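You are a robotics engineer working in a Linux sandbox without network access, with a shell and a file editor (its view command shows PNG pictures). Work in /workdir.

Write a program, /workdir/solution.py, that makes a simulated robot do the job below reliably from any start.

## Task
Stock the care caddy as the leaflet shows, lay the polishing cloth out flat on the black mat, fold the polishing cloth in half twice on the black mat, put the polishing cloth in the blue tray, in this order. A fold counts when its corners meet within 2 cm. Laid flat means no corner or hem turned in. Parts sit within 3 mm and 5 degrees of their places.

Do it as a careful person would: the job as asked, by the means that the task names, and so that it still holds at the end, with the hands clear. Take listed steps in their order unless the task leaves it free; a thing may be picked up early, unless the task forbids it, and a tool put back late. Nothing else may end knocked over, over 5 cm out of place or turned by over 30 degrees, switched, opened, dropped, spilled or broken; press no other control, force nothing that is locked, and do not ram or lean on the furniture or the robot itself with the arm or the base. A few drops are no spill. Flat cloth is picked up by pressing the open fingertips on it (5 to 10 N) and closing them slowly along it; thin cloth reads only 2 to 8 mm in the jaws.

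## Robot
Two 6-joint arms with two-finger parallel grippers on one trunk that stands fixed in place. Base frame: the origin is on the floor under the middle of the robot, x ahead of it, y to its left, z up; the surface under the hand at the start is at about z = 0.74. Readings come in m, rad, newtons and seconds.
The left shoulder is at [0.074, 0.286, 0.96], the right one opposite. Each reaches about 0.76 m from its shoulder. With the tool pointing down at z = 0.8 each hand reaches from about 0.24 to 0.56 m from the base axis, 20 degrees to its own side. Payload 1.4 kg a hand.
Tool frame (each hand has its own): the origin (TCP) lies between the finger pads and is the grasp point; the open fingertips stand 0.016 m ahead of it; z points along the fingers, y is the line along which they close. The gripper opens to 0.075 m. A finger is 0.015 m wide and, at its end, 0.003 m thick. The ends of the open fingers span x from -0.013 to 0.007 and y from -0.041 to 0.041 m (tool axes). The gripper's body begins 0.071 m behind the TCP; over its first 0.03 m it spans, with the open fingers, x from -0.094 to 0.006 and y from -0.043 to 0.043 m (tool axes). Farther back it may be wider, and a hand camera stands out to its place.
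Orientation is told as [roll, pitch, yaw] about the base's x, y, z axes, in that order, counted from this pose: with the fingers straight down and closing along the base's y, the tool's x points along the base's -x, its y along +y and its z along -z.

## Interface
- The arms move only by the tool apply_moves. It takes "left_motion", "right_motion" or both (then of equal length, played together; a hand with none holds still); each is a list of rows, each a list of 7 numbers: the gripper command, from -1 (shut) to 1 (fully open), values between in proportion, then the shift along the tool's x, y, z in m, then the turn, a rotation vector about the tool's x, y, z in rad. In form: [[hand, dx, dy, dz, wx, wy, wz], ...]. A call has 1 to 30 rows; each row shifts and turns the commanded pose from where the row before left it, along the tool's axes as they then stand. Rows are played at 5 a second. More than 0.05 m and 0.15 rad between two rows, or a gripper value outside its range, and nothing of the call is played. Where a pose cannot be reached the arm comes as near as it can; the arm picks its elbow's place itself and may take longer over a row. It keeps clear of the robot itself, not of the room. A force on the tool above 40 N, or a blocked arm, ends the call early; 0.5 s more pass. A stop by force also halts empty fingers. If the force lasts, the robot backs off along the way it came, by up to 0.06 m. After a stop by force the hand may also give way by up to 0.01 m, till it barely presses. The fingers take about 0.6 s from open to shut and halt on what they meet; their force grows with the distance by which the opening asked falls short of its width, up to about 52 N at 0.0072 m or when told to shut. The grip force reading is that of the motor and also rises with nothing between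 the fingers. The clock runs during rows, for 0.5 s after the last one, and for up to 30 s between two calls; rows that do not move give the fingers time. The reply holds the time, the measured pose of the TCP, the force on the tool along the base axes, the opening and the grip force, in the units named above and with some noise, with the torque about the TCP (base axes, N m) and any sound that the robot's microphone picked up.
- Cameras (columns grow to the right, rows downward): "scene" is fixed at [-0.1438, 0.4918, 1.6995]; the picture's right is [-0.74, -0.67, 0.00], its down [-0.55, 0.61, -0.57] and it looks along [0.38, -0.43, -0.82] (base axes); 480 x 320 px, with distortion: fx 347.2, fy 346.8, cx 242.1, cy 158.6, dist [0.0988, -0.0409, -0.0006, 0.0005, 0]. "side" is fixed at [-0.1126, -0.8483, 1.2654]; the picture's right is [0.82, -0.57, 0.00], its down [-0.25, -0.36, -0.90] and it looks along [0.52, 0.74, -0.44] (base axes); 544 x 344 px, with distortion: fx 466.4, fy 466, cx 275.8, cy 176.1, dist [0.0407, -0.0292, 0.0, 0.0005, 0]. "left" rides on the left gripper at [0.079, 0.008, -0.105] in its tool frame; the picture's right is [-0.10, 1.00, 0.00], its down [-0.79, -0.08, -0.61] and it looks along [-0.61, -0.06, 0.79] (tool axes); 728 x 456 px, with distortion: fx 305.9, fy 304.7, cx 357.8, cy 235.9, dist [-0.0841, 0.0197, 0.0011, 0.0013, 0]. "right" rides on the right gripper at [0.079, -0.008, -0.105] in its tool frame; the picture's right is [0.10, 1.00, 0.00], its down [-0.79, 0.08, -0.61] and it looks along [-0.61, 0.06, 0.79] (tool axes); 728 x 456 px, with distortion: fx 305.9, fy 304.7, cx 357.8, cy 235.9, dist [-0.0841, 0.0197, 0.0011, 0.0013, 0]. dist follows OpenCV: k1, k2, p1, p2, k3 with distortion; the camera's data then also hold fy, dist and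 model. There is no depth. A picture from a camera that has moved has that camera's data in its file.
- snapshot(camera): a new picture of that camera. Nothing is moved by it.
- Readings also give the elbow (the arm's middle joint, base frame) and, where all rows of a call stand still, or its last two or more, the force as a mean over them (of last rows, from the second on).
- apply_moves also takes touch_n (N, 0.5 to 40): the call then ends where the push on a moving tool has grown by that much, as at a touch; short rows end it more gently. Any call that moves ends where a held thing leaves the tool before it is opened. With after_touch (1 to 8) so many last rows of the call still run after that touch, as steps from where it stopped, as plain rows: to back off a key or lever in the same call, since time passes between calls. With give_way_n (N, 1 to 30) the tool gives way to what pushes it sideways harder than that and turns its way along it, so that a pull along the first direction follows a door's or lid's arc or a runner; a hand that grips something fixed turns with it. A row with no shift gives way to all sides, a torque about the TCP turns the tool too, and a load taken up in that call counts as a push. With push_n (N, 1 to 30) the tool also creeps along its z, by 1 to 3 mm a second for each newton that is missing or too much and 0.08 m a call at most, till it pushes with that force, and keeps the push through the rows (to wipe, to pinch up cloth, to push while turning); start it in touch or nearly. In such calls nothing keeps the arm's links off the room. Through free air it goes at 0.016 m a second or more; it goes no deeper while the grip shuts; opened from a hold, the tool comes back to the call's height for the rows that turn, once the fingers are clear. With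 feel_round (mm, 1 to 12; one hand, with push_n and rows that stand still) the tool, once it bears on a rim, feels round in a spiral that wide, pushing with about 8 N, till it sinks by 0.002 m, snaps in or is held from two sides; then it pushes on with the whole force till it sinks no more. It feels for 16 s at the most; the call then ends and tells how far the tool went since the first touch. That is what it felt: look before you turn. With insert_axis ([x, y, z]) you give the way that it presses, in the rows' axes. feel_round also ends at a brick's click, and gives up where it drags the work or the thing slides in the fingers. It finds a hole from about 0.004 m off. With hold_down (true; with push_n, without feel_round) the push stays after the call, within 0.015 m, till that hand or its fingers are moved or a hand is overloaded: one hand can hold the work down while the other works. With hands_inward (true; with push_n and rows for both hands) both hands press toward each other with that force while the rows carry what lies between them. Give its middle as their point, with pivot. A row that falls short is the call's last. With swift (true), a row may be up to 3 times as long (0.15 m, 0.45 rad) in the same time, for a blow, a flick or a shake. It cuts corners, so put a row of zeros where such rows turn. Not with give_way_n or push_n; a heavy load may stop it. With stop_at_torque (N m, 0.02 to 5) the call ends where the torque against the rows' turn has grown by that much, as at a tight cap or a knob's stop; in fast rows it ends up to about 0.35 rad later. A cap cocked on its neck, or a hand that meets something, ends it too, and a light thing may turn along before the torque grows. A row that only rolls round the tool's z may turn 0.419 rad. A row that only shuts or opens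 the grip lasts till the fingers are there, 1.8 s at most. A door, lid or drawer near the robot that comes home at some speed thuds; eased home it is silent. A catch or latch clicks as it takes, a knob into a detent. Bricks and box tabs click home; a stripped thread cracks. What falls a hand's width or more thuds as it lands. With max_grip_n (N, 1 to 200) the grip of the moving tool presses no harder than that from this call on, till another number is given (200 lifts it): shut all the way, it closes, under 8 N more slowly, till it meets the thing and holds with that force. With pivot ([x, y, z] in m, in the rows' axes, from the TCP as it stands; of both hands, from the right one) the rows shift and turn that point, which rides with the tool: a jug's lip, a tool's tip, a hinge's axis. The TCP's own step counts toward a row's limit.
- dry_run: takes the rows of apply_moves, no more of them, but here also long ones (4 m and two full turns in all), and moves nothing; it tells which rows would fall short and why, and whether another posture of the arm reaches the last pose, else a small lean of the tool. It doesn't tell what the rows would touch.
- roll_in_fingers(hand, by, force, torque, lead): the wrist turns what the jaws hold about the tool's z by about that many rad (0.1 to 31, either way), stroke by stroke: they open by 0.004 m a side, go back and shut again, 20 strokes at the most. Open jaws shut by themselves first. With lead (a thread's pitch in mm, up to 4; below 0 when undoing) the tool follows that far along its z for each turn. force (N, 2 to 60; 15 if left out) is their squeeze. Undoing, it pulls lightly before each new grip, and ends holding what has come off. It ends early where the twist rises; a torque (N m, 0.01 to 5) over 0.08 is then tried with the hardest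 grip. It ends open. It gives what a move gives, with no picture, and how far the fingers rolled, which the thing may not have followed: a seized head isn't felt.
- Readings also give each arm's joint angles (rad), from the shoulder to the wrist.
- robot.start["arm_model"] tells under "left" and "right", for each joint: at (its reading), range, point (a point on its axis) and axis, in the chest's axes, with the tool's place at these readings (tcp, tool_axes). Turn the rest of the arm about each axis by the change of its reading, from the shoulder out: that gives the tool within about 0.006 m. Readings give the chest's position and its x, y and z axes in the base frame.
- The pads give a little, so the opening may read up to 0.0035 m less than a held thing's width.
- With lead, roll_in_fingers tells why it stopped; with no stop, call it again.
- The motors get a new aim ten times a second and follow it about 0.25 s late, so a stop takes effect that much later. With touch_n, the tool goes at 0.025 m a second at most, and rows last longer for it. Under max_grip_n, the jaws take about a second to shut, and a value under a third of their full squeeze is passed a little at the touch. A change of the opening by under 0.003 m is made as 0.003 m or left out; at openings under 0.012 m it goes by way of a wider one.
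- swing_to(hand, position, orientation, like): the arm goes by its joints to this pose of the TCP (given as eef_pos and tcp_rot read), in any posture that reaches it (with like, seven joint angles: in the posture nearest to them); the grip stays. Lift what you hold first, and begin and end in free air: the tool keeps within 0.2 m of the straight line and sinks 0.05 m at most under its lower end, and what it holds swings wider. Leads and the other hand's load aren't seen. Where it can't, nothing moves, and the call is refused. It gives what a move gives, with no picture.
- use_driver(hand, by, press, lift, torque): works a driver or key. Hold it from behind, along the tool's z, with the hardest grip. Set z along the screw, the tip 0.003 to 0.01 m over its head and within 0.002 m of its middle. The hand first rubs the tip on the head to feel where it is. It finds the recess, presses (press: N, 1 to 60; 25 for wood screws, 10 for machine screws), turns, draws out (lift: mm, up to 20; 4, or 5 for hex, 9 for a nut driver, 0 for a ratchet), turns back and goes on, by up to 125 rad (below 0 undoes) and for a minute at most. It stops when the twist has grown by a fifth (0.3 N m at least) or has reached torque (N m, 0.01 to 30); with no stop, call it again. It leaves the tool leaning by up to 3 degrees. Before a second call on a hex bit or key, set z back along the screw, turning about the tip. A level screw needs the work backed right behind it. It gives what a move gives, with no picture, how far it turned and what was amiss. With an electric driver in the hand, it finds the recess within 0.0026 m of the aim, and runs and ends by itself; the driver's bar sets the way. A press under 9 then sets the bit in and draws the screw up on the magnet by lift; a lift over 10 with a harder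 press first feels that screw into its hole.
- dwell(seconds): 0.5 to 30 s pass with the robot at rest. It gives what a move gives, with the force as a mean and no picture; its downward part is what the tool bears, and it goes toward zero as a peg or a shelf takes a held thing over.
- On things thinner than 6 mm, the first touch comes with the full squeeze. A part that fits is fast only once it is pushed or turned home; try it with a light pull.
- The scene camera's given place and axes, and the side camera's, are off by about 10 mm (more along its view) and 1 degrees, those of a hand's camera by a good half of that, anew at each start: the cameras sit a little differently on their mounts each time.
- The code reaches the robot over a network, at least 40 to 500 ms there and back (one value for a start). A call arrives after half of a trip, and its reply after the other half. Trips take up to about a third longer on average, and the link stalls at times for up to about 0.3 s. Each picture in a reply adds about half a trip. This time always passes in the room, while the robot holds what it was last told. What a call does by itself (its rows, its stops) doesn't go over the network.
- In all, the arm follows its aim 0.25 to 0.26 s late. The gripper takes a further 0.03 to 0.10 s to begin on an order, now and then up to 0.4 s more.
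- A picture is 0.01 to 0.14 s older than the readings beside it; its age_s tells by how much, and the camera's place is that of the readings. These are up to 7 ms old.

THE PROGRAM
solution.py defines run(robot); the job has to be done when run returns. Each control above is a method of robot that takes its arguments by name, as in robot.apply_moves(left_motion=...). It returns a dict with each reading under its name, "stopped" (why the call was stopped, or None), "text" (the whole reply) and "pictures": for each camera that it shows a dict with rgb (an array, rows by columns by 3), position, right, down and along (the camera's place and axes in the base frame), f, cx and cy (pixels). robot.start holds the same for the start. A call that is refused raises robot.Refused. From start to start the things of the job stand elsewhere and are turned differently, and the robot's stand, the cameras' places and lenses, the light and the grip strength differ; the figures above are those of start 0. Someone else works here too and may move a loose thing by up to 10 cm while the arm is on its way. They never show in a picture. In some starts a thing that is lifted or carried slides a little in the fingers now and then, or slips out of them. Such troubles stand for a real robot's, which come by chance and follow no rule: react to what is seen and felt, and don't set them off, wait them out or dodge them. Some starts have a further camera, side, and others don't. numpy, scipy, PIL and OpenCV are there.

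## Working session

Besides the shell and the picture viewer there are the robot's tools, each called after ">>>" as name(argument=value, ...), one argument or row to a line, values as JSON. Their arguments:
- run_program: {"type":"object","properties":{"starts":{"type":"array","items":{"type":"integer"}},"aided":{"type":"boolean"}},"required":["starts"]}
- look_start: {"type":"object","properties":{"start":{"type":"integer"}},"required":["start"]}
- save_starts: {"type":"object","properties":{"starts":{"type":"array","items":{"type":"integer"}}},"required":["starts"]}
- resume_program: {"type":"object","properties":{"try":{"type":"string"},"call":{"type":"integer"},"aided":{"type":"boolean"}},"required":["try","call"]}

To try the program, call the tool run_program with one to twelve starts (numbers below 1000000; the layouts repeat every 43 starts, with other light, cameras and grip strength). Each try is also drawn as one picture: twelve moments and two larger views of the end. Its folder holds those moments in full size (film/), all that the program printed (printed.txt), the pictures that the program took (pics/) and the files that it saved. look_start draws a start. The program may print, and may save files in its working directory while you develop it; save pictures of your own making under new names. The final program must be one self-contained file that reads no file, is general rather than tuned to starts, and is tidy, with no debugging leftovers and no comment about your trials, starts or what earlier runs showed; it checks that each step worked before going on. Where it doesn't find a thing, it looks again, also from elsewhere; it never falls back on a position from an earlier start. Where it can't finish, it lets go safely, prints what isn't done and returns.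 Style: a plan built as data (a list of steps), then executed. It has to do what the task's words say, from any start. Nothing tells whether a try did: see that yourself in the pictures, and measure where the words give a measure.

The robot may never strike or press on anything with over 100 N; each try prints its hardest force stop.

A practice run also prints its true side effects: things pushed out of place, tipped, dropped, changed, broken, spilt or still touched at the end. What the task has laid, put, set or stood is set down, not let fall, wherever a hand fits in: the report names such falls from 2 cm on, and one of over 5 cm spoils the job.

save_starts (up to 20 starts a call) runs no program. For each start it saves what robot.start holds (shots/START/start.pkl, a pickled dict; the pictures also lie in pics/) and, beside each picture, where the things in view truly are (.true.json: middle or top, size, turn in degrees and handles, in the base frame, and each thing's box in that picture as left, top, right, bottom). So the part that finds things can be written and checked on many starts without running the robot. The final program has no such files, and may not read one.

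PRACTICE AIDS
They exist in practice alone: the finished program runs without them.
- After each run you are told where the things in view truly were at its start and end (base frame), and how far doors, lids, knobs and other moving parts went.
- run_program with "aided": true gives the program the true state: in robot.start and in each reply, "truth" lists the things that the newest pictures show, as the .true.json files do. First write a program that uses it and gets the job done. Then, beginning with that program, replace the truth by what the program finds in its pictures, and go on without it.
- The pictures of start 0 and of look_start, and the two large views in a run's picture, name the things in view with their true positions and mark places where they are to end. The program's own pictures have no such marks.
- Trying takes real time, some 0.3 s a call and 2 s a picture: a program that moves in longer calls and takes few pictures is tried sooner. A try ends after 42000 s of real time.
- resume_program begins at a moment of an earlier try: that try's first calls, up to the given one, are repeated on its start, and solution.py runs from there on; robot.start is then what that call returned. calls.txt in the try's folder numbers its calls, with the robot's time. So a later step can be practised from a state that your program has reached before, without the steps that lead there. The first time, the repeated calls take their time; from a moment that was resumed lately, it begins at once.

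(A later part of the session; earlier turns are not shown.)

```bash
cd /workdir && ls && wc -l src/*.py dev/x_*.py dev/hooks.py && cat dev/mk.sh && cat src/m_plan.py && cat dev/hooks.py
```

```text
__pycache__
bak_src_052
bak_src_054
bak_src_055
bak_src_063
dev
pics
py
runs
shots
solution.py
src
src_old
start0
view
   170 src/a_base.py
   192 src/b_motion.py
   202 src/c_view.py
   213 src/d_landmarks.py
   106 src/e_calibration.py
    87 src/e_room.py
   242 src/f_cell.py
   143 src/g_cloth_sight.py
   244 src/h_cloth_hands.py
   153 src/i_part_sight.py
   425 src/j_stocking.py
   272 src/k_spreading.py
   162 src/l_folding.py
    73 src/m_plan.py
    50 dev/x_c.py
    27 dev/x_calib.py
    30 dev/x_cloth1.py
   101 dev/x_cloth2.py
   135 dev/x_cloth3.py
    93 dev/x_cloth4.py
    72 dev/x_cloth5.py
    36 dev/x_common.py
    23 dev/x_dry.py
    56 dev/x_e.py
   109 dev/x_f.py
    42 dev/x_fold1.py
    72 dev/x_fold2.py
    52 dev/x_fold3.py
    24 dev/x_fric.py
    26 dev/x_g.py
    29 dev/x_iron.py
    21 dev/x_lib.py
    58 dev/x_probe.py
     5 dev/x_run.py
    28 dev/x_smoke.py
    23 dev/x_stock.py
    20 dev/x_t.py
    47 dev/hooks.py
  3863 total
#!/bin/bash
cd /workdir; cat src/*.py "$@" > solution.py; python3 -m py_compile solution.py && wc -l solution.py; date


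def always():
    return True


@dataclasses.dataclass
class Step:
    """A step of the job. Each try does the first of its actions whose condition holds, and then looks."""

    name: str
    actions: list
    done: Callable
    tries: int
    look: Callable = always
    put_down: Callable = always
    fall_back: "Step" = None


def make_plan(cell):
    stocking, cloth = Stocking(cell), Folding(cell)
    flat = Step("lay the polishing cloth out flat on the black mat", [(always, cloth.spread)],
                cloth.is_flat, 32, cloth.find, cloth.put_down)
    return [
        Step("find the black mat, the care caddy and the blue tray", [(always, cell.survey)], lambda: cell.caddy is not None, 2),
        *[Step(f"stand the {part.name} in its hole in the care caddy", [(always, partial(stocking.stock, part))],
               partial(stocking.has_stocked, part), 9, put_down=stocking.put_down) for part in PARTS],
        Step("find the polishing cloth", [(always, cloth.find)], lambda: cloth.quad is not None, 2),
        flat,
        Step("fold the polishing cloth in half", [(cloth.is_flat, cloth.fold_once)],
             cloth.is_halved, 2, cloth.find, cloth.put_down, flat),
        Step("fold the polishing cloth in half again", [(cloth.is_halved, cloth.fold_again), (cloth.is_bundle, cloth.square_up)],
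             cloth.is_quartered, 4, cloth.find, cloth.put_down, flat),
        Step("put the polishing cloth in the blue tray", [(cloth.is_over_tray, cloth.centre_in_tray), (cloth.is_bundle, cloth.put_away)],
             cloth.is_in_tray, 4, cloth.find_in_tray, cloth.put_down, flat),
        Step("draw the hands clear", [(always, cell.withdraw)], cell.is_withdrawn, 2),
    ]


def carry_out(step, mishaps):
    """Tries a step till it is seen to be done; true if it is."""
    for _ in range(step.tries):
        action = next((action for applies, action in step.actions if applies()), None)
        if step.done() or action is None:
            break
        begin(step)
        try:
            action()
        except mishaps as mishap:
            print(f"{step.name}: {mishap}"); say('MISHAP', mishap, short_trace() if not isinstance(mishap, Trouble) else '')
            step.put_down()
        tag('over'); step.look(); after(step)
    return step.done()


def run(robot):
    cell = Cell(robot)
    plan, mishaps = make_plan(cell), (Trouble, robot.Refused, ValueError, IndexError)
    index, fresh_starts = first_step(plan), 4
    try:
        while index < len(plan):
            step = plan[index]
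            if carry_out(step, mishaps):
                index += 1
            elif step.fall_back and fresh_starts:
                index, fresh_starts = plan.index(step.fall_back), fresh_starts - 1; say('FALL BACK')
            else:
                raise Trouble("a step could not be finished")
    except mishaps as mishap:
        print(f"Stopped, since {mishap}. Not done: " + "; ".join(step.name for step in plan[index:-1])); say('STOPPED', mishap, short_trace())
        with contextlib.suppress(*mishaps):
            plan[index].put_down()
            cell.withdraw()

# ---------------- development hooks ----------------
import pickle, time, os, sys, traceback
np.set_printoptions(precision=3, suppress=True, linewidth=200)
_LOG = open('log.txt', 'w')
_STATE = dict(calls=0, truth={}, t0=time.time(), shots=0, t=0)
def say(*a):
    print(f"[{_STATE['calls']} t{_STATE['t']} r{time.time()-_STATE['t0']:.0f}]", *a, file=_LOG, flush=True)
def TR(name='polishing cloth'):
    return _STATE['truth'].get(name)
class Spy:
    def __init__(self, robot):
        self._r = robot; self.start = robot.start; self.Refused = robot.Refused
        _STATE['truth'].update({t['name']: t for t in robot.start.get('truth', [])})
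    def __getattr__(self, name):
        f = getattr(self._r, name)
        def call(**kw):
            r = f(**kw); _STATE['calls'] += 1; _STATE['t'] = r.get('t', _STATE['t'])
            _STATE['truth'].update({t['name']: t for t in r.get('truth', [])})
            odd = {k: v for k, v in r.items() if k not in ('text', 'truth', 'pictures', 't', 'taken') and not k.startswith(('left_', 'right_', 'chest')) and 'joints allow' not in k and k != 'stops so far' and v is not None}
            if odd and name != 'dry_run': say('   note', name, {k: v for k, v in kw.items() if 'motion' not in k}, str(odd)[:330])
            return r
        return call
    def __getstate__(self): return dict(start=self.start)
    def __setstate__(self, d): self.__dict__.update(d); self._r = None
_look = Cell.look
def _spy_look(self, side, *a, **k):
    v = _look(self, side, *a, **k); _STATE['shots'] += 1
    os.makedirs('views', exist_ok=True)
    v.name = f"{_STATE['calls']:03d}_{side}"
    d = {k: x for k, x in v.__dict__.items() if k not in ('images', 'hidden', 'rgb')}
    d['png'] = cv2.imencode('.png', v.rgb)[1]; d['hid'] = np.packbits(v.hidden); d['truth'] = dict(_STATE['truth']); d['tag'] = _STATE.get('tag')
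    d['tools'] = {s: self.pose(s) for s in SIDES}; d['widths'] = {s: self.hands[s].width for s in SIDES}; d['mat'] = None if self.mat is None else self.mat.place
    pickle.dump(d, open(f'views/{v.name}.pkl', 'wb'))
    return v
Cell.look = _spy_look
def tag(t): _STATE['tag'] = t
_CALLS = open('calls.log', 'w')
_take = Rig.take
def _spy_take(self, reply):
    r = _take(self, reply); c = _STATE.get('cell')
    if c: print(_STATE['calls'], _STATE['t'], sys._getframe(2).f_code.co_name, *[f"{s[0]} tips {((c.tips(s) - MAT_Z*UP)*1000).round().astype(int).tolist()} aim {((h.aim - h.pose)[:3, 3]*1000).round().astype(int).tolist()} F {h.force.round(1).tolist()} w {h.width*1000:.1f} |".replace(', ', ',') for s, h in self.hands.items()], file=_CALLS, flush=True)
    return r
Rig.take = _spy_take
_cell = Cell.__init__
def _spy_cell(self, robot): _cell(self, robot); _STATE['cell'] = self
Cell.__init__ = _spy_cell
```

```bash
cd /workdir && cat dev/x_c.py dev/x_run.py dev/x_e.py dev/x_smoke.py dev/x_stock.py; cat dev/fake.py; cat dev/resume.txt
```

```text
I = lambda v: str((np.array(v)*1000).round().astype(int).tolist()).replace(' ', '')
def corners(): return np.array(TR()['own_corners'])
def label(g):
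    if not isinstance(g, Grasp): return g
    d = np.linalg.norm((corners() - g.tip)[:, :2], axis=1); return f"{np.argmin(d)}{'' if np.sort(d)[1] > 0.035 else '+'}" if d.min() < 0.022 else '-'
def state(h, t):
    k = corners(); D = np.linalg.norm(k[:, None, :2]-k[None, :, :2], axis=2); f = h.seen; more = ''
    if f.area > 0.07 or not t.startswith('S'):
        q = Quad(f); ids = [int(np.argmin(np.linalg.norm(k-p, axis=1))) for p in q.corners]
        more = f"sides {I(q.sides)} miss {I(q.missing)} fill {q.fill:.3f} yaw {math.degrees(q.yaw):.0f} off {I((q.middle-h.best_place())[:2])}"
        if t.startswith('S'): more += f" true {I([(k[i]-p)@w for i, p, w in zip(ids, q.corners, q.inwards)])} z {I(k[ids, 2]-0.744)}"
        else: more += ' MEET ' + str({f'{i}{j}': int(D[i, j]*1000) for i in range(4) for j in range(i) if D[i, j] < 0.12}).replace(' ', '').replace("'", '')
    say('STATE', t, f"open {TR()['lies_open']} area {f.area:.4f}", more); checkpoint(h.cell, things=h.cell.room.things, tray=h.cell.tray.place, caddy=h.cell.caddy.place)
def checkpoint(c, **more):
    os.makedirs('ck', exist_ok=True)
    st = {k: v for k, v in c.rig.robot.start.items() if k != 'pictures'}
    if not os.path.exists('ck/start.pkl'): pickle.dump(dict(st, pictures={s: c.rig.robot.start['pictures'][s] for s in SIDES}), open('ck/start.pkl', 'wb'))
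    more['things'] = {n: (type(t).__name__, t.__dict__) for n, t in more['things'].items()}
    pickle.dump(dict(hands={s: {k: v for k, v in h.__dict__.items() if k != 'arm'} for s, h in c.hands.items()}, errors={s: a.errors for s, a in c.arms.items()},
                     mat=c.mat.place, truth=dict(_STATE['truth']), calls=_STATE['calls'], **more), open(f"ck/{_STATE['calls']}.pkl", 'wb'))
def resume(robot):
    """dev/resume.txt: RUN CALL [words]"""
    words = [l.split()[1:] for l in open('/workdir/dev/resume.txt') if l.strip() and l.split()[0] == os.path.basename(os.getcwd())[:3]][0]; d = pickle.load(open(f'/workdir/runs/{words[0]}/ck/{words[1]}.pkl', 'rb'))
    robot.start = pickle.load(open(f'/workdir/runs/{words[0]}/ck/start.pkl', 'rb')); c = Cell(robot)
    for s in SIDES: c.hands[s].__dict__.update(d['hands'][s]); c.arms[s].errors = d['errors'][s]
    c.mat, c.tray, c.caddy = Mat(d['mat']), Tray(d['tray']), Caddy(d['caddy']); _STATE['truth'] = d['truth']; _STATE['calls'] = d['calls']
    for n, (k, x) in d['things'].items(): t = globals()[k].__new__(globals()[k]); t.__dict__.update(x); c.room.things[n] = t
    return c, d, words[2:]
def short_trace(): return ' | '.join(l.strip()[-70:] for l in traceback.format_exc().splitlines() if ('File' in l and 'solution' in l) or 'Error' in l)[-500:]
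def attempt(h, f, t):
    tag('do ' + t)
    try: f()
    except Hindered as e: say('HINDERED', t, e); h.put_down(); ok = False
    else: ok = True
    tag('over ' + t); h.find(); state(h, t); return ok
def parts_by_truth(c):
    for p in PARTS:
        if TR(p.name): c.room.things[p.name] = p.post(standing(at_height(TR(p.name)['centre'], TR(p.name)['foot_top_z'][0])))
def cloth_job(h, rounds=12, first=0):
    if first <= 0:
        for n in range(rounds):
            if h.is_flat(): say('FLAT', n); break
            attempt(h, h.spread, f'S{n}')
        if h.seen.area < 0.075: return
    if first <= 1 and not attempt(h, h.fold_once, 'F1'): return
    if first <= 2 and not attempt(h, h.fold_again, 'F2'): return
    if first <= 3: q = Quad(h.seen); attempt(h, lambda: h.square_up(q.corners[0], q.inwards[0]), 'Q')
    tag('do put'); h.put_away(); tag('over tray'); v = h.find_tray(); h.seen = h.look_round(at_height(h.cell.tray.place, MAT_Z), [v]); state(h, 'T')
    say('in tray', I(np.abs(apply(inverse(level_frame(h.cell.tray.place)), h.seen.outline)[:, :2]).max(0)), TR()['top_z'])
def run(robot):
    robot = Spy(robot); c = Cell(robot); tag('survey')
    try:
        c.survey(); say('mat', c.mat.place); parts_by_truth(c); h = Folding(c); tag('over S'); h.find(); state(h, 'S'); cloth_job(h)
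    except Exception: say('ERROR', short_trace())
def peek(h, side, corner, inward, t, k, yaw=None):
    c = h.cell; yaw = heading(inward) if yaw is None else yaw
    opts = h.options(side, at_height(corner, MAT_Z), yaw); _, yaw, lean = opts[0]
    c.travel({side: c.above(side, with_tips_at(at_height(corner, MAT_Z), tool_axes(yaw, lean)), 0.07)}, {side: OPEN_WIDTH}, rest=1)
    tag('x ' + t); f = h.close_up(side, corner, 0.13); p = f.corner(corner, inward); q = corners()[k]
    if p is not None: say('PEEK', t, 'off', I(p-corner), 'miss', int(1000*np.min((f.outline-p)@inward)), 'true in/side/z', I([(q-p)@inward, (q-p)@np.cross(UP, inward), q[2]-MAT_Z]))
    else: say('PEEK', t, 'none', I(q))
    return corner if p is None else p
def setup(h, i):
    q = Quad(h.seen); k = int(np.argmin(np.linalg.norm(corners()-q.corners[i], axis=1)))
    return h.CORNER_HANDS[i], at_height(q.corners[i], MAT_Z), q.inwards[i], k
def down(h, side, pose, width=0.0):
    c = h.cell; c.travel({side: c.above(side, pose, 0.035)}, {side: width}, rest=1)
    c.move({side: [raised(pose, 0.018), raised(pose, 0.009)]}, speed=0.12, rest=1); c.rig.trim([side]); c.move({side: raised(pose, 0.002)}, speed=0.12)
def snap(h, side, corner, k, t):
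    tag('x ' + t); h.cell.look(side); say('  ', t, 'tips', I(h.cell.tips(side) - corner), h.hands[side].force, 'true', I(corners()[k] - corner))
def posed(h, side, p, ridge, width, far=None):
    opts = [o for o in h.options(side, p if far is None else far, ridge, width) if abs(wrap(o[1] - ridge, math.pi)) < 0.3] or h.options(side, p, ridge, width)
    say('  yaw', round(math.degrees(wrap(opts[0][1] - ridge, math.pi))), 'lean', round(math.degrees(opts[0][2]))); return with_tips_at(p, tool_axes(*opts[0][1:]))
def skim(h, i, rises=(0.003, 0.002), start=0.045, end=0.03, across=True):
    side, corner, inward, k = setup(h, i); O = other_side(side); c = h.cell; c.travel({O: c.home(O)}); hand = h.hands[side]
    corner = at_height(peek(h, side, corner, inward, 'before', k), MAT_Z)
    for rise in rises:
        pose = posed(h, side, corner + start*inward, heading(inward) + math.pi/2*across, 0.01, corner - end*inward); down(h, side, pose)
        c.rig.play({side: [(hand.goal, -1.0)]*4}, push_n=3); z0 = hand.pose[2, 3]; snap(h, side, corner, k, 'down')
        hand.goal, hand.aim = hand.pose.copy(), shifted(hand.aim, 0*UP)
        for n in range(1, 9):
            c.shift({side: -(start+end)/8*inward*(n > 1) + (z0 + rise - hand.pose[2, 3])*(1.0 if n > 1 else 1.5)*UP}, speed=0.08)
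            say('    dz', round((hand.pose[2, 3] - z0)*1000, 1), hand.force, I(corners()[k] - corner))
            if n in (4, 6): snap(h, side, corner, k, 'skim')
        h.lift_off([side]); corner = at_height(peek(h, side, corner, inward, 'skimmed', k), MAT_Z)
def flip(h, a, b):
    q = Quad(h.seen); gs = [h.grasp(Tip(q.corners[i], q.inwards[i], 0)) for i in (a, b)]
    h.seen.middle = gs[0].point + gs[1].point - h.seen.middle
    for _ in h.hang(*gs, 0.24): pass
def drag(h, side, a, by, force=5):
    c = h.cell; hand = h.hands[side]; a = at_height(a, MAT_Z); team = h.pick(h.teams({side: h.strokes(side, a, a + by)}), 0.0); down(h, side, team[0].poses[0])
    c.rig.play({side: [(hand.goal, -1.0)]*4}, push_n=force); c.shift({side: by}, speed=0.05, push_n=force)
def edge(h, i):
    side, corner, inward, k = setup(h, i); O = other_side(side); c = h.cell; c.travel({O: c.home(O)}); out = np.array([0, c.hands[side].sign, 0])
    corner = at_height(peek(h, side, corner, inward, 'before', k), MAT_Z); gap_ = MAT_HALF[1] - (corner - h.middle) @ out + 0.06
    drag(h, side, corner + 0.085*inward, gap_*out); snap(h, side, corner, k, 'out')
    for _ in range(3): c.shift({side: -gap_/3*out}, speed=0.04, push_n=5); snap(h, side, corner, k, 'back')
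    h.lift_off([side]); peek(h, side, corner, inward, 'back', k)
def untuck2(h, i, depth=0.085, high=0.06):
    side, corner, inward, k = setup(h, i); O = other_side(side); c = h.cell; c.travel({O: c.home(O)})
    corner = at_height(peek(h, side, corner, inward, 'before', k), MAT_Z); pose = posed(h, side, corner + depth*inward, heading(inward) + math.pi/2, 0.03)
    h.hover({side: pose}, 0.03); h.pinch({side: pose}, 0.03, lift=0.02); snap(h, side, corner, k, 'up')
    for run, rise in [(0, high), (0.01, 0.035), (0.03, 0.02), (0.06, 0.008), (0.08, 0.002), (-0.005, 0.002)]:
        c.move({side: shifted(pose, run*inward + rise*UP)}, speed=0.08, persist=True); snap(h, side, corner, k, f'{run}')
    h.let_go({side: inward}, 0.03); peek(h, side, corner, inward, 'after', k)
def run(robot):
    robot = Spy(robot); c, d, words = resume(robot); h = Folding(c)
    try:
        tag('over R'); h.find(); state(h, 'S'); eval(' '.join(words)); tag('over E'); h.find(); state(h, 'S')
    except Exception: say('ERROR', short_trace())
def run(robot):
    import warnings; warnings.simplefilter('ignore')
    robot = Spy(robot); c = Cell(robot); tag('survey')
    m = np.array(TR('black mat')['top']); c.mat = Mat(np.array([m[0], m[1], 0.0])); t = TR('blue tray'); say(m, t['centre'] if 'centre' in t else t['top'])
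    tp = t.get('centre', t.get('top')); c.tray = Tray(np.array([tp[0], tp[1], math.radians(t.get('yaw_deg', 0))])); c.room.things['tray'] = Rim(*c.tray.box())
    t = TR('care caddy'); tp = t.get('centre', t.get('top')); c.caddy = Caddy(np.array([tp[0], tp[1], 0.0])); c.room.things['caddy'] = Block(*c.caddy.box())
    h = Folding(c); h.find_tray = lambda: None
    def lay(mid, half, yaw=0.0, cut=None):
        k = np.array(mid[:2]) + (np.array([[-1,-1,0],[1,-1,0],[1,1,0],[-1,1,0]])*[*half,0] @ rot(-yaw*UP))[:, :2]
        if cut is not None: k = np.roll(k, -cut, 0); k = np.vstack([k[0]+0.12*(k[3]-k[0]), k[0]+0.12*(k[1]-k[0]), k[1:]])
        _STATE['fake'] = k; h.find()
    def t(name, f):
        t0 = time.process_time(); s0 = _STATE['t']
        try: f(); say('ok', name, f'cpu {time.process_time()-t0:.1f} sim {_STATE["t"]-s0:.0f}')
        except Hindered as e: say('HINDERED', name, e)
        except Exception: say('ERROR', name, short_trace())
    b = h.best_place()
    lay(m+[0.16,0.36,0], (0.06,0.08), 0.4); t('drape', h.spread)
    lay(b, (0.1415,0.1415), 0.05); say('flat', h.is_flat()); t('fold1', h.fold_once)
    lay(b+[0.02,0.01,0], (0.139,0.139), 0.1); t('tauten', lambda: h.tauten(Quad(h.seen)))
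    for i in range(4):
        lay(b, (0.1415,0.1415), 0.05, i); q = Quad(h.seen); t(f'untuck{i}', lambda: h.untuck(q, i)); t(f'turn{i}', lambda: h.turn_out(q, i))
    ex = max(m[0], 0.42)
    lay([ex-0.06, b[1]], (0.074,0.145), 0.03); p0 = h.pinch
    def p1(*a, **k):
        _STATE['fake'] = np.array([ex-0.06, b[1]]) + np.array([[-1,-1],[1,-1],[1,1],[-1,1]])*[0.074,0.115]; h.pinch = p0; return p0(*a, **k)
    h.pinch = p1; t('fold2', h.fold_again); h.pinch = p0
    lay([ex-0.06, m[1]+0.03], (0.075,0.075), 0.03); q = Quad(h.seen); t('square', lambda: h.square_up(q.corners[0], q.inwards[0])); t('put', h.put_away)
SAB = {2, 7, 9, 14, 21, 38}
def sabotage(k, part, rng):
    c = k.cell; c.travel({'left': c.home('left')}); tag('sab')
    if not k.search(part) or not k.stands(part) or not k.fetch(part, []): return
    w = k.way; c.move({'right': w.stations[0]}, speed=0.1)
    for _ in range(30):
        P = raised(blend(w.stations[0], w.stations[1], rng.uniform(0.2, 0.9)), 0.004); a = rng.uniform(-3.14, 3.14)
        mid = apply(P @ k.held, part.height/2*UP); G = standing(mid) @ frame(rot(0.8*level(a)), np.zeros(3)) @ standing(-mid) @ P
        if c.room_at('right', G, 0.075) > 0.005 and c.room.distance(apply(G @ k.held, part.corners())).min() > 0.005: break
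    c.move({'right': G}, speed=0.1); k.let_go(0.075); say('SABOTAGE', part.name)
def run(robot):
    robot = Spy(robot); c = Cell(robot); tag('survey'); n = int(os.getcwd().split('start')[-1]); rng = np.random.default_rng(n)
    try:
        c.survey(); say('mat', c.mat.place, TR('black mat')['top'], c.caddy.place, c.tray.place)
        k = Stocking(c)
        for part in PARTS:
            try:
                if n in SAB: sabotage(k, part, rng)
                k.stock(part)
            except Trouble as e: say('TROUBLE', e); k.loose.remove(part)
        tag('final'); c.look_at('right', c.caddy.place, 0.1, 0.26)
        tag('leaflet'); c.move({'right': c.stance('right', [c.mat.place[0]-0.02, c.mat.place[1]-0.2, 1.0], 0.0, 0.7)}, rest=1); c.look('right')
    except Exception: say(traceback.format_exc())
"""kinematic stand-in for the robot, to catch slips in the code before a real run"""
import sys,pickle,json,glob,os,numpy as np,importlib.util
s=int(sys.argv[1]); os.makedirs(f'/tmp/fake/start{s}',exist_ok=True); os.chdir(f'/tmp/fake/start{s}')
sp=importlib.util.spec_from_file_location('solution','/workdir/solution.py'); S=importlib.util.module_from_spec(sp); sys.modules['solution']=S; sp.loader.exec_module(S)
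st=pickle.load(open(f'/workdir/shots/{s}/start.pkl','rb')); th={}
for f in glob.glob(f'/workdir/shots/{s}/pics/*.true.json'):
    for t in json.load(open(f))['things']: th[t['name']]=t
st['truth']=list(th.values())
class R:
    Refused=RuntimeError; start=st
    def __init__(s):
        s.K={k:S.Kinematics(st,k) for k in S.SIDES}; s.p={k:s.K[k].first for k in S.SIDES}; s.q={k:s.K[k].solve(s.p[k]) for k in S.SIDES}; s.r=dict(st); s.t=0
        for k in S.SIDES: s.K[k].range[2,0]=0.38
    def apply_moves(s,**kw):
        for k in S.SIDES:
            for row in kw.get(k+'_motion',[]):
                assert np.linalg.norm(row[1:4])<=0.05 and np.linalg.norm(row[4:])<=0.15 and abs(row[0])<=1,row
                s.p[k]=s.p[k]@S.nudge(np.array(row[1:])); q=s.K[k].solve(s.p[k])
                if not s.K[k].allows(q): print('unreachable row',k,s.p[k][:3,3].round(3),q.round(2),S._STATE['calls'])
                else: s.q[k]=q
                s.r[k+'_gripper_width']=max(0.003,(row[0]+1)/2*0.075)
            s.r[k+'_eef_pos']=s.p[k][:3,3]; s.r[k+'_tcp_rot']=S.Rotation.from_matrix(s.p[k][:3,:3]@S.FINGERS_DOWN).as_euler('xyz'); s.r[k+'_joint angles']=np.insert(s.q[k],2,0)
        s.t+=0.6+0.2*max(len(v) for k,v in kw.items() if 'motion' in k); s.r['t']=round(s.t,1); s.r.pop('arm_model',None)
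        return dict(s.r)
    def snapshot(s,camera):
        pic=dict(st['pictures'].get(camera,st['pictures']['scene']))
        if camera in S.SIDES:
            v=S.View(pic); v.pose=s.p[camera]@S.inverse(s.K[camera].first)@v.told
            pic.update(position=v.pose[:3,3],right=v.pose[:3,0],down=v.pose[:3,1],along=v.pose[:3,2])
            if not hasattr(s,'rays'): s.rays=v.local_rays(np.stack(np.meshgrid(np.arange(v.width),np.arange(v.height)),-1))
            r=s.rays@v.pose[:3,:3].T; P=v.pose[:3,3]+r*((0.744-v.pose[2,3])/np.minimum(r[...,2:],-1e-6))
            im=np.zeros((v.height,v.width,3),np.uint8); im[:]=(110,150,120); m=np.array(th['black mat']['top'])
            im[(abs(P-m)[...,:2]<S.MAT_HALF).all(-1)]=(110,110,115)
            if S._STATE.get('fake') is not None:
                k=np.array(S._STATE['fake']); im[np.all([np.cross(b-a,P[...,:2]-a)>0 for a,b in zip(k,np.roll(k,-1,0))],axis=0)]=(240,200,90)
            elif S._STATE.get('tag')!='survey':
                im[(abs(P-m)[...,:2]<[0.11,0.14]).all(-1)]=(240,200,90); im[(abs(P-th['polishing cloth']['centre'])[...,:2]<0.06).all(-1)]=(240,200,90)
            pic['rgb']=im
            if str(S._STATE.get('tag')).startswith('over'): S._STATE['truth']['polishing cloth']['own_corners']=(m+np.array([[1,1,0],[1,-1,0],[-1,-1,0],[-1,1,0]])*[0.11,0.14,0]).round(3).tolist()
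        return dict(pictures={camera:pic},stopped=None)
    def dry_run(s,**kw): return dict(text='all rows can be reached')
S.run(R()); print(open('log.txt').read()[-int(sys.argv[2]) if len(sys.argv)>2 else -1200:])
060 055_start8 103 skim(h, 1)
061 055_start0 118 flip(h, 1, 2)
062 055_start0 118 edge(h, 3)
063 055_start0 118 untuck2(h, 3)
```

```bash
cd /workdir && cat src/a_base.py src/b_motion.py
```

```text
import contextlib
import dataclasses
import itertools
import math
import re
from functools import partial
from typing import Callable

import cv2
import numpy as np
from scipy import ndimage, signal
from scipy.spatial.transform import Rotation

SIDES = ("left", "right")
TABLE_Z = 0.740
MAT_Z = 0.744
OPEN_WIDTH = 0.075
FINGERTIPS = np.array([0.002, 0.0, 0.016])
FINGERS_DOWN = np.diag([-1.0, 1.0, -1.0])
UP = np.array([0.0, 0.0, 1.0])


def other_side(side):
    return SIDES[1 - SIDES.index(side)]


def rot(vector):
    vector = np.array(vector, float)
    return Rotation.from_rotvec(vector.reshape(-1, 3)).as_matrix().reshape(vector.shape + (3,))


def rotvec(matrix):
    return Rotation.from_matrix(matrix).as_rotvec()


def unit(v):
    v = np.asarray(v, float)
    return v / max(np.linalg.norm(v), 1e-12)


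def wrap(angle, period=2 * math.pi):
    return (angle + period / 2) % period - period / 2


def heading(vector):
    vector = np.asarray(vector, float)
    return np.arctan2(vector[..., 1], vector[..., 0])


def level(angle):
    return np.stack([np.cos(angle), np.sin(angle), np.zeros_like(angle)], -1)


def at_height(point, z):
    return np.array([point[0], point[1], z], float)


def apart(a, b):
    """Level distance between two points."""
    return math.hypot(a[0] - b[0], a[1] - b[1])


def frame(axes, origin):
    pose = np.zeros(np.broadcast_shapes(np.shape(axes)[:-2], np.shape(origin)[:-1]) + (4, 4))
    pose[..., :3, :3], pose[..., :3, 3], pose[..., 3, 3] = axes, origin, 1.0
    return pose


def standing(point):
    return frame(np.eye(3), point)


def inverse(pose):
    return frame(pose[:3, :3].T, -pose[:3, :3].T @ pose[:3, 3])


def apply(pose, points):
    """Points given in a pose's own axes, in the axes that the pose (or each of several) is given in."""
    points = np.asarray(points, float)
    origin = pose[..., :3, 3] if points.ndim == 1 or pose.ndim == 2 else pose[..., None, :3, 3]
    return points @ np.swapaxes(pose[..., :3, :3], -1, -2) + origin


def nudge(six):
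    return frame(rot(six[3:]), six[:3])


def shifted(pose, by):
    return frame(pose[..., :3, :3], pose[..., :3, 3] + by)


def raised(pose, by):
    return shifted(pose, by * UP)


def tool_axes(yaw, lean=0.0):
    """Fingers down, turned by yaw, their tips leaning ahead by lean."""
    return rot(np.multiply.outer(yaw, UP)) @ rot(np.multiply.outer(lean, [0, -1, 0])) @ FINGERS_DOWN


def tips_of(pose):
    return apply(pose, FINGERTIPS)


def with_tips_at(point, axes):
    return frame(axes, point - axes @ FINGERTIPS)


def blend(a, b, share):
    turn = rot(np.multiply.outer(share, rotvec(a[:3, :3].T @ b[:3, :3])))
    return frame(a[:3, :3] @ turn, a[:3, 3] + np.multiply.outer(share, b[:3, 3] - a[:3, 3]))


class Kinematics:
    """One arm's joints (yaw, three pitches, yaw, roll), from the robot's own description of it."""

    JOINTS = [0, 1, 3, 4, 5, 6]

    def __init__(self, start, side):
        model = start["arm_model"][side]
        chest = np.array(start["chest position"], float)
        self.range = np.array(model["range"])[self.JOINTS]
        self.range[2, 0] = 0.5
        self.points = np.array(model["point"])[self.JOINTS] + chest
        self.axes = np.array([unit(a) for a in np.array(model["axis"])[self.JOINTS]])
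        self.tool = frame(Rotation.from_matrix(np.array(model["tool_axes"]).T).as_matrix(), model["tcp"] + chest)
        self.first = self.tool
        self.tool, self.points, self.axes = self.chain(-np.array(model["at"])[self.JOINTS])
        self.base = self.points[0]
        self.wrist = apply(inverse(self.tool), [self.points[3, 0], self.base[1], self.points[4, 2]])

    def chain(self, q):
        """Tool pose, and each joint's point and axis, at joint angles q."""
        turns = rot(self.axes * np.asarray(q)[..., None])
        turn, shift, points, axes = np.broadcast_to(np.eye(3), turns[..., 0, :, :].shape), 0.0, [], []
        for i in range(6):
            points.append(turn @ self.points[i] + shift)
            axes.append(turn @ self.axes[i])
            turn = turn @ turns[..., i, :, :]
            shift = points[i] - turn @ self.points[i]
        return frame(turn, shift) @ self.tool, np.stack(points, -2), np.stack(axes, -2)

    def forward(self, q):
        return self.chain(q)[0]

    def solve(self, pose, least_elbow=-math.inf):
        """Joint angles that give this pose (or each of several), whatever their ranges."""
        shoulder, elbow, pitch, turn = (self.points[1:5] - self.base)[:, [0, 2]]
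        wrist = apply(pose, self.wrist) - self.base
        yaw, sign = heading(wrist), self.axes[4, 0]
        rest = rot(np.multiply.outer(-yaw, UP)) @ pose[..., :3, :3] @ self.tool[:3, :3].T
        tilt = np.arctan2(sign * rest[..., 0, 1], sign * rest[..., 2, 1])
        roll = np.arctan2(sign * rest[..., 1, 0], -sign * rest[..., 1, 2])
        upper, fore, link = elbow[1] - shoulder[1], np.linalg.norm(pitch - elbow), turn[1] - pitch[1]
        out = np.hypot(wrist[..., 0], wrist[..., 1]) - shoulder[0] - link * np.sin(tilt)
        up = wrist[..., 2] - shoulder[1] - link * np.cos(tilt)
        fold = np.arccos(np.clip((out ** 2 + up ** 2 - upper ** 2 - fore ** 2) / (2 * upper * fore), -1, 1))
        fold = np.maximum(fold, least_elbow + math.atan2(*(pitch - elbow)))
        first = np.arctan2(out, up) - np.arctan2(fore * np.sin(fold), upper + fore * np.cos(fold))
        second = fold - math.atan2(*(pitch - elbow))
        return np.stack([yaw * self.axes[0, 2], first, second, wrap(tilt - first - second),
                         np.arccos(np.clip(rest[..., 1, 1], -1, 1)), roll], -1)

    def allows(self, q, margin=0.0):
        return np.all((q > self.range[:, 0] + margin) & (q < self.range[:, 1] - margin), axis=-1)

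    def nearest(self, pose):
        """The pose itself, or the one at which the joints come to their ends."""
        low, high = self.range.T + [[0.012], [-0.012]]
        return pose if self.allows(self.solve(pose), 0.012) else self.forward(np.clip(self.solve(pose, low[2]), low, high))


class Trouble(Exception):
    """A step that cannot be finished."""


class Hindered(Trouble):
    """A move that the arms could not make."""


class Hand:
    """What one hand was last told, and what it last read."""

    FRICTION = np.array([0.0035, 0.010, 0.011, 0.007, 0.005, 0.006])

    def __init__(self, start, side):
        self.side = side
        self.sign = 1.0 if side == "left" else -1.0
        self.arm = Kinematics(start, side)
        self.read(start)
        self.goal = self.arm.first.copy()
        self.aim = self.arm.first.copy()
        self.lead = np.zeros(6)
        self.grip = 1.0

    def read(self, reply):
        name = self.side
        self.q = np.array(reply[name + "_joint angles"], float)[Kinematics.JOINTS]
        axes = Rotation.from_euler("xyz", reply[name + "_tcp_rot"]).as_matrix() @ FINGERS_DOWN
        self.pose = frame(axes, reply[name + "_eef_pos"])
        self.width = reply[name + "_gripper_width"]
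        self.force = np.array(reply.get(name + "_mean force", reply[name + "_ft_force"]), float)

    def allow_for(self, error):
        """Takes it that the hand stands this far off its goal, so that the next move makes up for it."""
        self.goal, self.aim = shifted(self.goal, error), shifted(self.aim, error)

    def commands(self, path):
        """For each (pose, grip): the pose to command, led by as much as the joints trail, and that lead."""
        q, lead, result = self.arm.solve(self.goal), self.lead, []
        for pose, _ in path:
            new = self.arm.solve(pose)
            lead = np.clip(lead + 12 * (new - q), -self.FRICTION, self.FRICTION)
            q = new
            result.append((self.arm.forward(q + lead) @ inverse(self.arm.forward(q)) @ pose, lead))
        return result


def grip_for(width):
    return float(np.clip(2 * width / OPEN_WIDTH - 1, -1, 1))


def gap(a, b):
    """Distance and angle between two poses."""
    return np.linalg.norm(a[:3, 3] - b[:3, 3]), np.linalg.norm(rotvec(a[:3, :3].T @ b[:3, :3]))


class Rig:
    """Turns poses in the robot's readings into rows, and keeps track of the commanded poses."""

    def __init__(self, robot):
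        self.robot = robot
        self.hands = {side: Hand(robot.start, side) for side in SIDES}
        self.reply = robot.start
        self.rows_played = self.legs_left = 0

    def take(self, reply):
        self.reply = reply
        for hand in self.hands.values():
            hand.read(reply)
        return reply

    def play(self, paths, **options):
        """Plays lists of (pose, grip), one row each. Returns why it stopped early, or None."""
        count = max(len(path) for path in paths.values())
        for first in range(0, count, 30):
            motions, parts = {}, {}
            for side, path in paths.items():
                hand = self.hands[side]
                part = [(hand.arm.nearest(pose), grip) for pose, grip in (path + path[-1:] * count)[first:min(first + 30, count)]]
                parts[side] = [(*row, *command) for row, command in zip(part, hand.commands(part))]
                rows, last = [], hand.aim
                for _, grip, aim, _ in parts[side]:
                    step = inverse(last) @ aim
                    six = np.r_[step[:3, 3], rotvec(step[:3, :3])]
                    six /= max(1.0, np.linalg.norm(six[:3]) / 0.049, np.linalg.norm(six[3:]) / 0.148)
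                    rows.append([float(v) for v in (grip, *six)])
                    last = last @ nudge(six)
                parts[side][-1] = (*parts[side][-1][:2], last, parts[side][-1][3])
                motions[side + "_motion"] = rows
            reply = self.take(self.robot.apply_moves(**motions, **options))
            astray = [self.follow(self.hands[side], part, reply["stopped"], options) for side, part in parts.items()]
            if reply["stopped"] or any(astray):
                row = re.search(r"row (\d+)", reply["stopped"] or " ".join(reply[key] for key in reply if "out of reach" in key))
                self.rows_played = first + (int(row[1]) - 1 if row else 0)
                return reply["stopped"] or "a hand fell short of its path"
        return None

    def follow(self, hand, part, stopped, options):
        """Works out where a call left the commanded pose; true if the hand did not keep to its path."""
        before = (hand.goal, hand.grip, hand.aim, hand.lead)
        hand.goal, hand.grip, hand.aim, hand.lead = part[-1]
        distance, angle = gap(hand.goal, hand.pose)
        short = any(key.startswith(hand.side) and "out of reach" in key for key in self.reply)
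        astray = short or angle > 0.1 or (distance > 0.03 and "push_n" not in options)
        if stopped or astray:
            stops = [(blend(a[0], b[0], s), b[1], blend(a[2], b[2], s), b[3])
                     for a, b in zip([before] + part, part) for s in np.linspace(0, 1, 11)]
            hand.goal, hand.grip, hand.aim, hand.lead = min(stops, key=lambda s: np.dot(gap(s[0], hand.pose), (1, 0.1)))
            distance, angle = gap(hand.goal, hand.pose)
            if short or distance > 0.02 or angle > 0.06:
                hand.goal, hand.aim = hand.pose.copy(), hand.pose.copy()
        if "push_n" in options:
            off = hand.pose[:3, 3] - hand.goal[:3, 3]
            along = hand.goal[:3, 2]
            off = off if "feel_round" in options else along * (along @ off)
            hand.goal, hand.aim = shifted(hand.goal, off), shifted(hand.aim, off + 0.002 * along)
        return astray and not stopped

    def route(self, goals, grips=None, speed=0.2, by_joints=False):
        """Rows that take the hands together through their lists of poses, and the leg that each row is on."""
        paths, legs = {side: [] for side in goals}, []
        last = {side: self.hands[side].goal for side in goals}
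        for leg in range(max(len(goal) for goal in goals.values())):
            ends = {side: goal[min(leg, len(goal) - 1)] for side, goal in goals.items()}
            curves = {side: self.curve(self.hands[side], last[side], end, by_joints) for side, end in ends.items()}
            rows = 1
            for curve in curves.values():
                poses = [curve(s) for s in np.linspace(0, 1, 7)]
                distance, angle = 6 * np.max([gap(a, b) for a, b in zip(poses, poses[1:])], axis=0)
                rows = max(rows, math.ceil(distance / min(0.035, speed / 5) - 1e-6), math.ceil(angle / 0.11))
            for side, curve in curves.items():
                grip = (grips or {}).get(side, self.hands[side].grip)
                paths[side] += [(curve((i + 1) / rows), grip) for i in range(rows)]
            legs += [leg] * rows
            last = ends
        return paths, legs

    @staticmethod
    def curve(hand, a, b, by_joints):
        """The way from pose a to b: straight where the arm can do that, else by its joints."""
        qa, qb = hand.arm.solve(a), hand.arm.solve(b)
        if by_joints or not hand.arm.allows(hand.arm.solve(blend(a, b, 0.5))):
            return lambda s: hand.arm.forward(qa + s * (qb - qa))
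        return lambda s: blend(a, b, s)

    def go(self, goals, grips=None, speed=0.2, rest=0, by_joints=False, persist=False, **options):
        """Moves through the poses; with persist, on to the end even if something slips from a hand."""
        goals = {side: goal if isinstance(goal, list) else [goal] for side, goal in goals.items()}
        paths, legs = self.route(goals, grips, speed, by_joints)
        stopped = self.play({side: path + path[-1:] * rest for side, path in paths.items()}, **options)
        leg = legs[min(self.rows_played, len(legs) - 1)]
        self.legs_left = legs[-1] - leg if stopped else 0
        if persist and stopped and "left the tool" in stopped:
            return self.go({side: goal[min(leg, len(goal) - 1):] for side, goal in goals.items()},
                           grips, speed, rest, by_joints, persist, **options)
        if not stopped and not options:
            for side in goals:
                hand = self.hands[side]
                if hand.pose[2, 3] > MAT_Z + 0.1:
                    hand.aim = shifted(hand.aim, 0.3 * (hand.pose[:3, 3] - hand.goal[:3, 3]))
        return stopped

    def trim(self, sides, within=0.0015, tries=3):
        """Works the hands onto their goals against the joints' friction."""
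        for _ in range(tries):
            paths = {}
            for side in sides:
                hand = self.hands[side]
                error = hand.pose[:3, 3] - hand.goal[:3, 3]
                if np.linalg.norm(error) > within and hand.force[2] < 5:
                    paths[side] = [(hand.goal, hand.grip)]
                    hand.allow_for(error)
            if not paths or self.play(paths):
                return

    def foresee(self, paths):
        """Whether the robot finds every (pose, grip) of these lists in reach, once it has got to the first."""
        motions, count = {}, max(len(path) for path in paths.values())
        for side, path in paths.items():
            path = (path + path[-1:] * count)[:count]
            steps = [inverse(a) @ b for a, (b, _) in zip([self.hands[side].aim] + [pose for pose, _ in path], path)]
            motions[side + "_motion"] = [[float(v) for v in (grip, *step[:3, 3], *rotvec(step[:3, :3]))]
                                         for step, (_, grip) in zip(steps, path)]
        try:
            text = self.robot.dry_run(**motions)["text"]
        except self.robot.Refused:
            return False
        return all(rows.strip() == "1" for rows in re.findall(r"fall short: row ([\d, ]+)", text))

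    def picture(self, camera):
        return self.robot.snapshot(camera=camera)["pictures"][camera]
```

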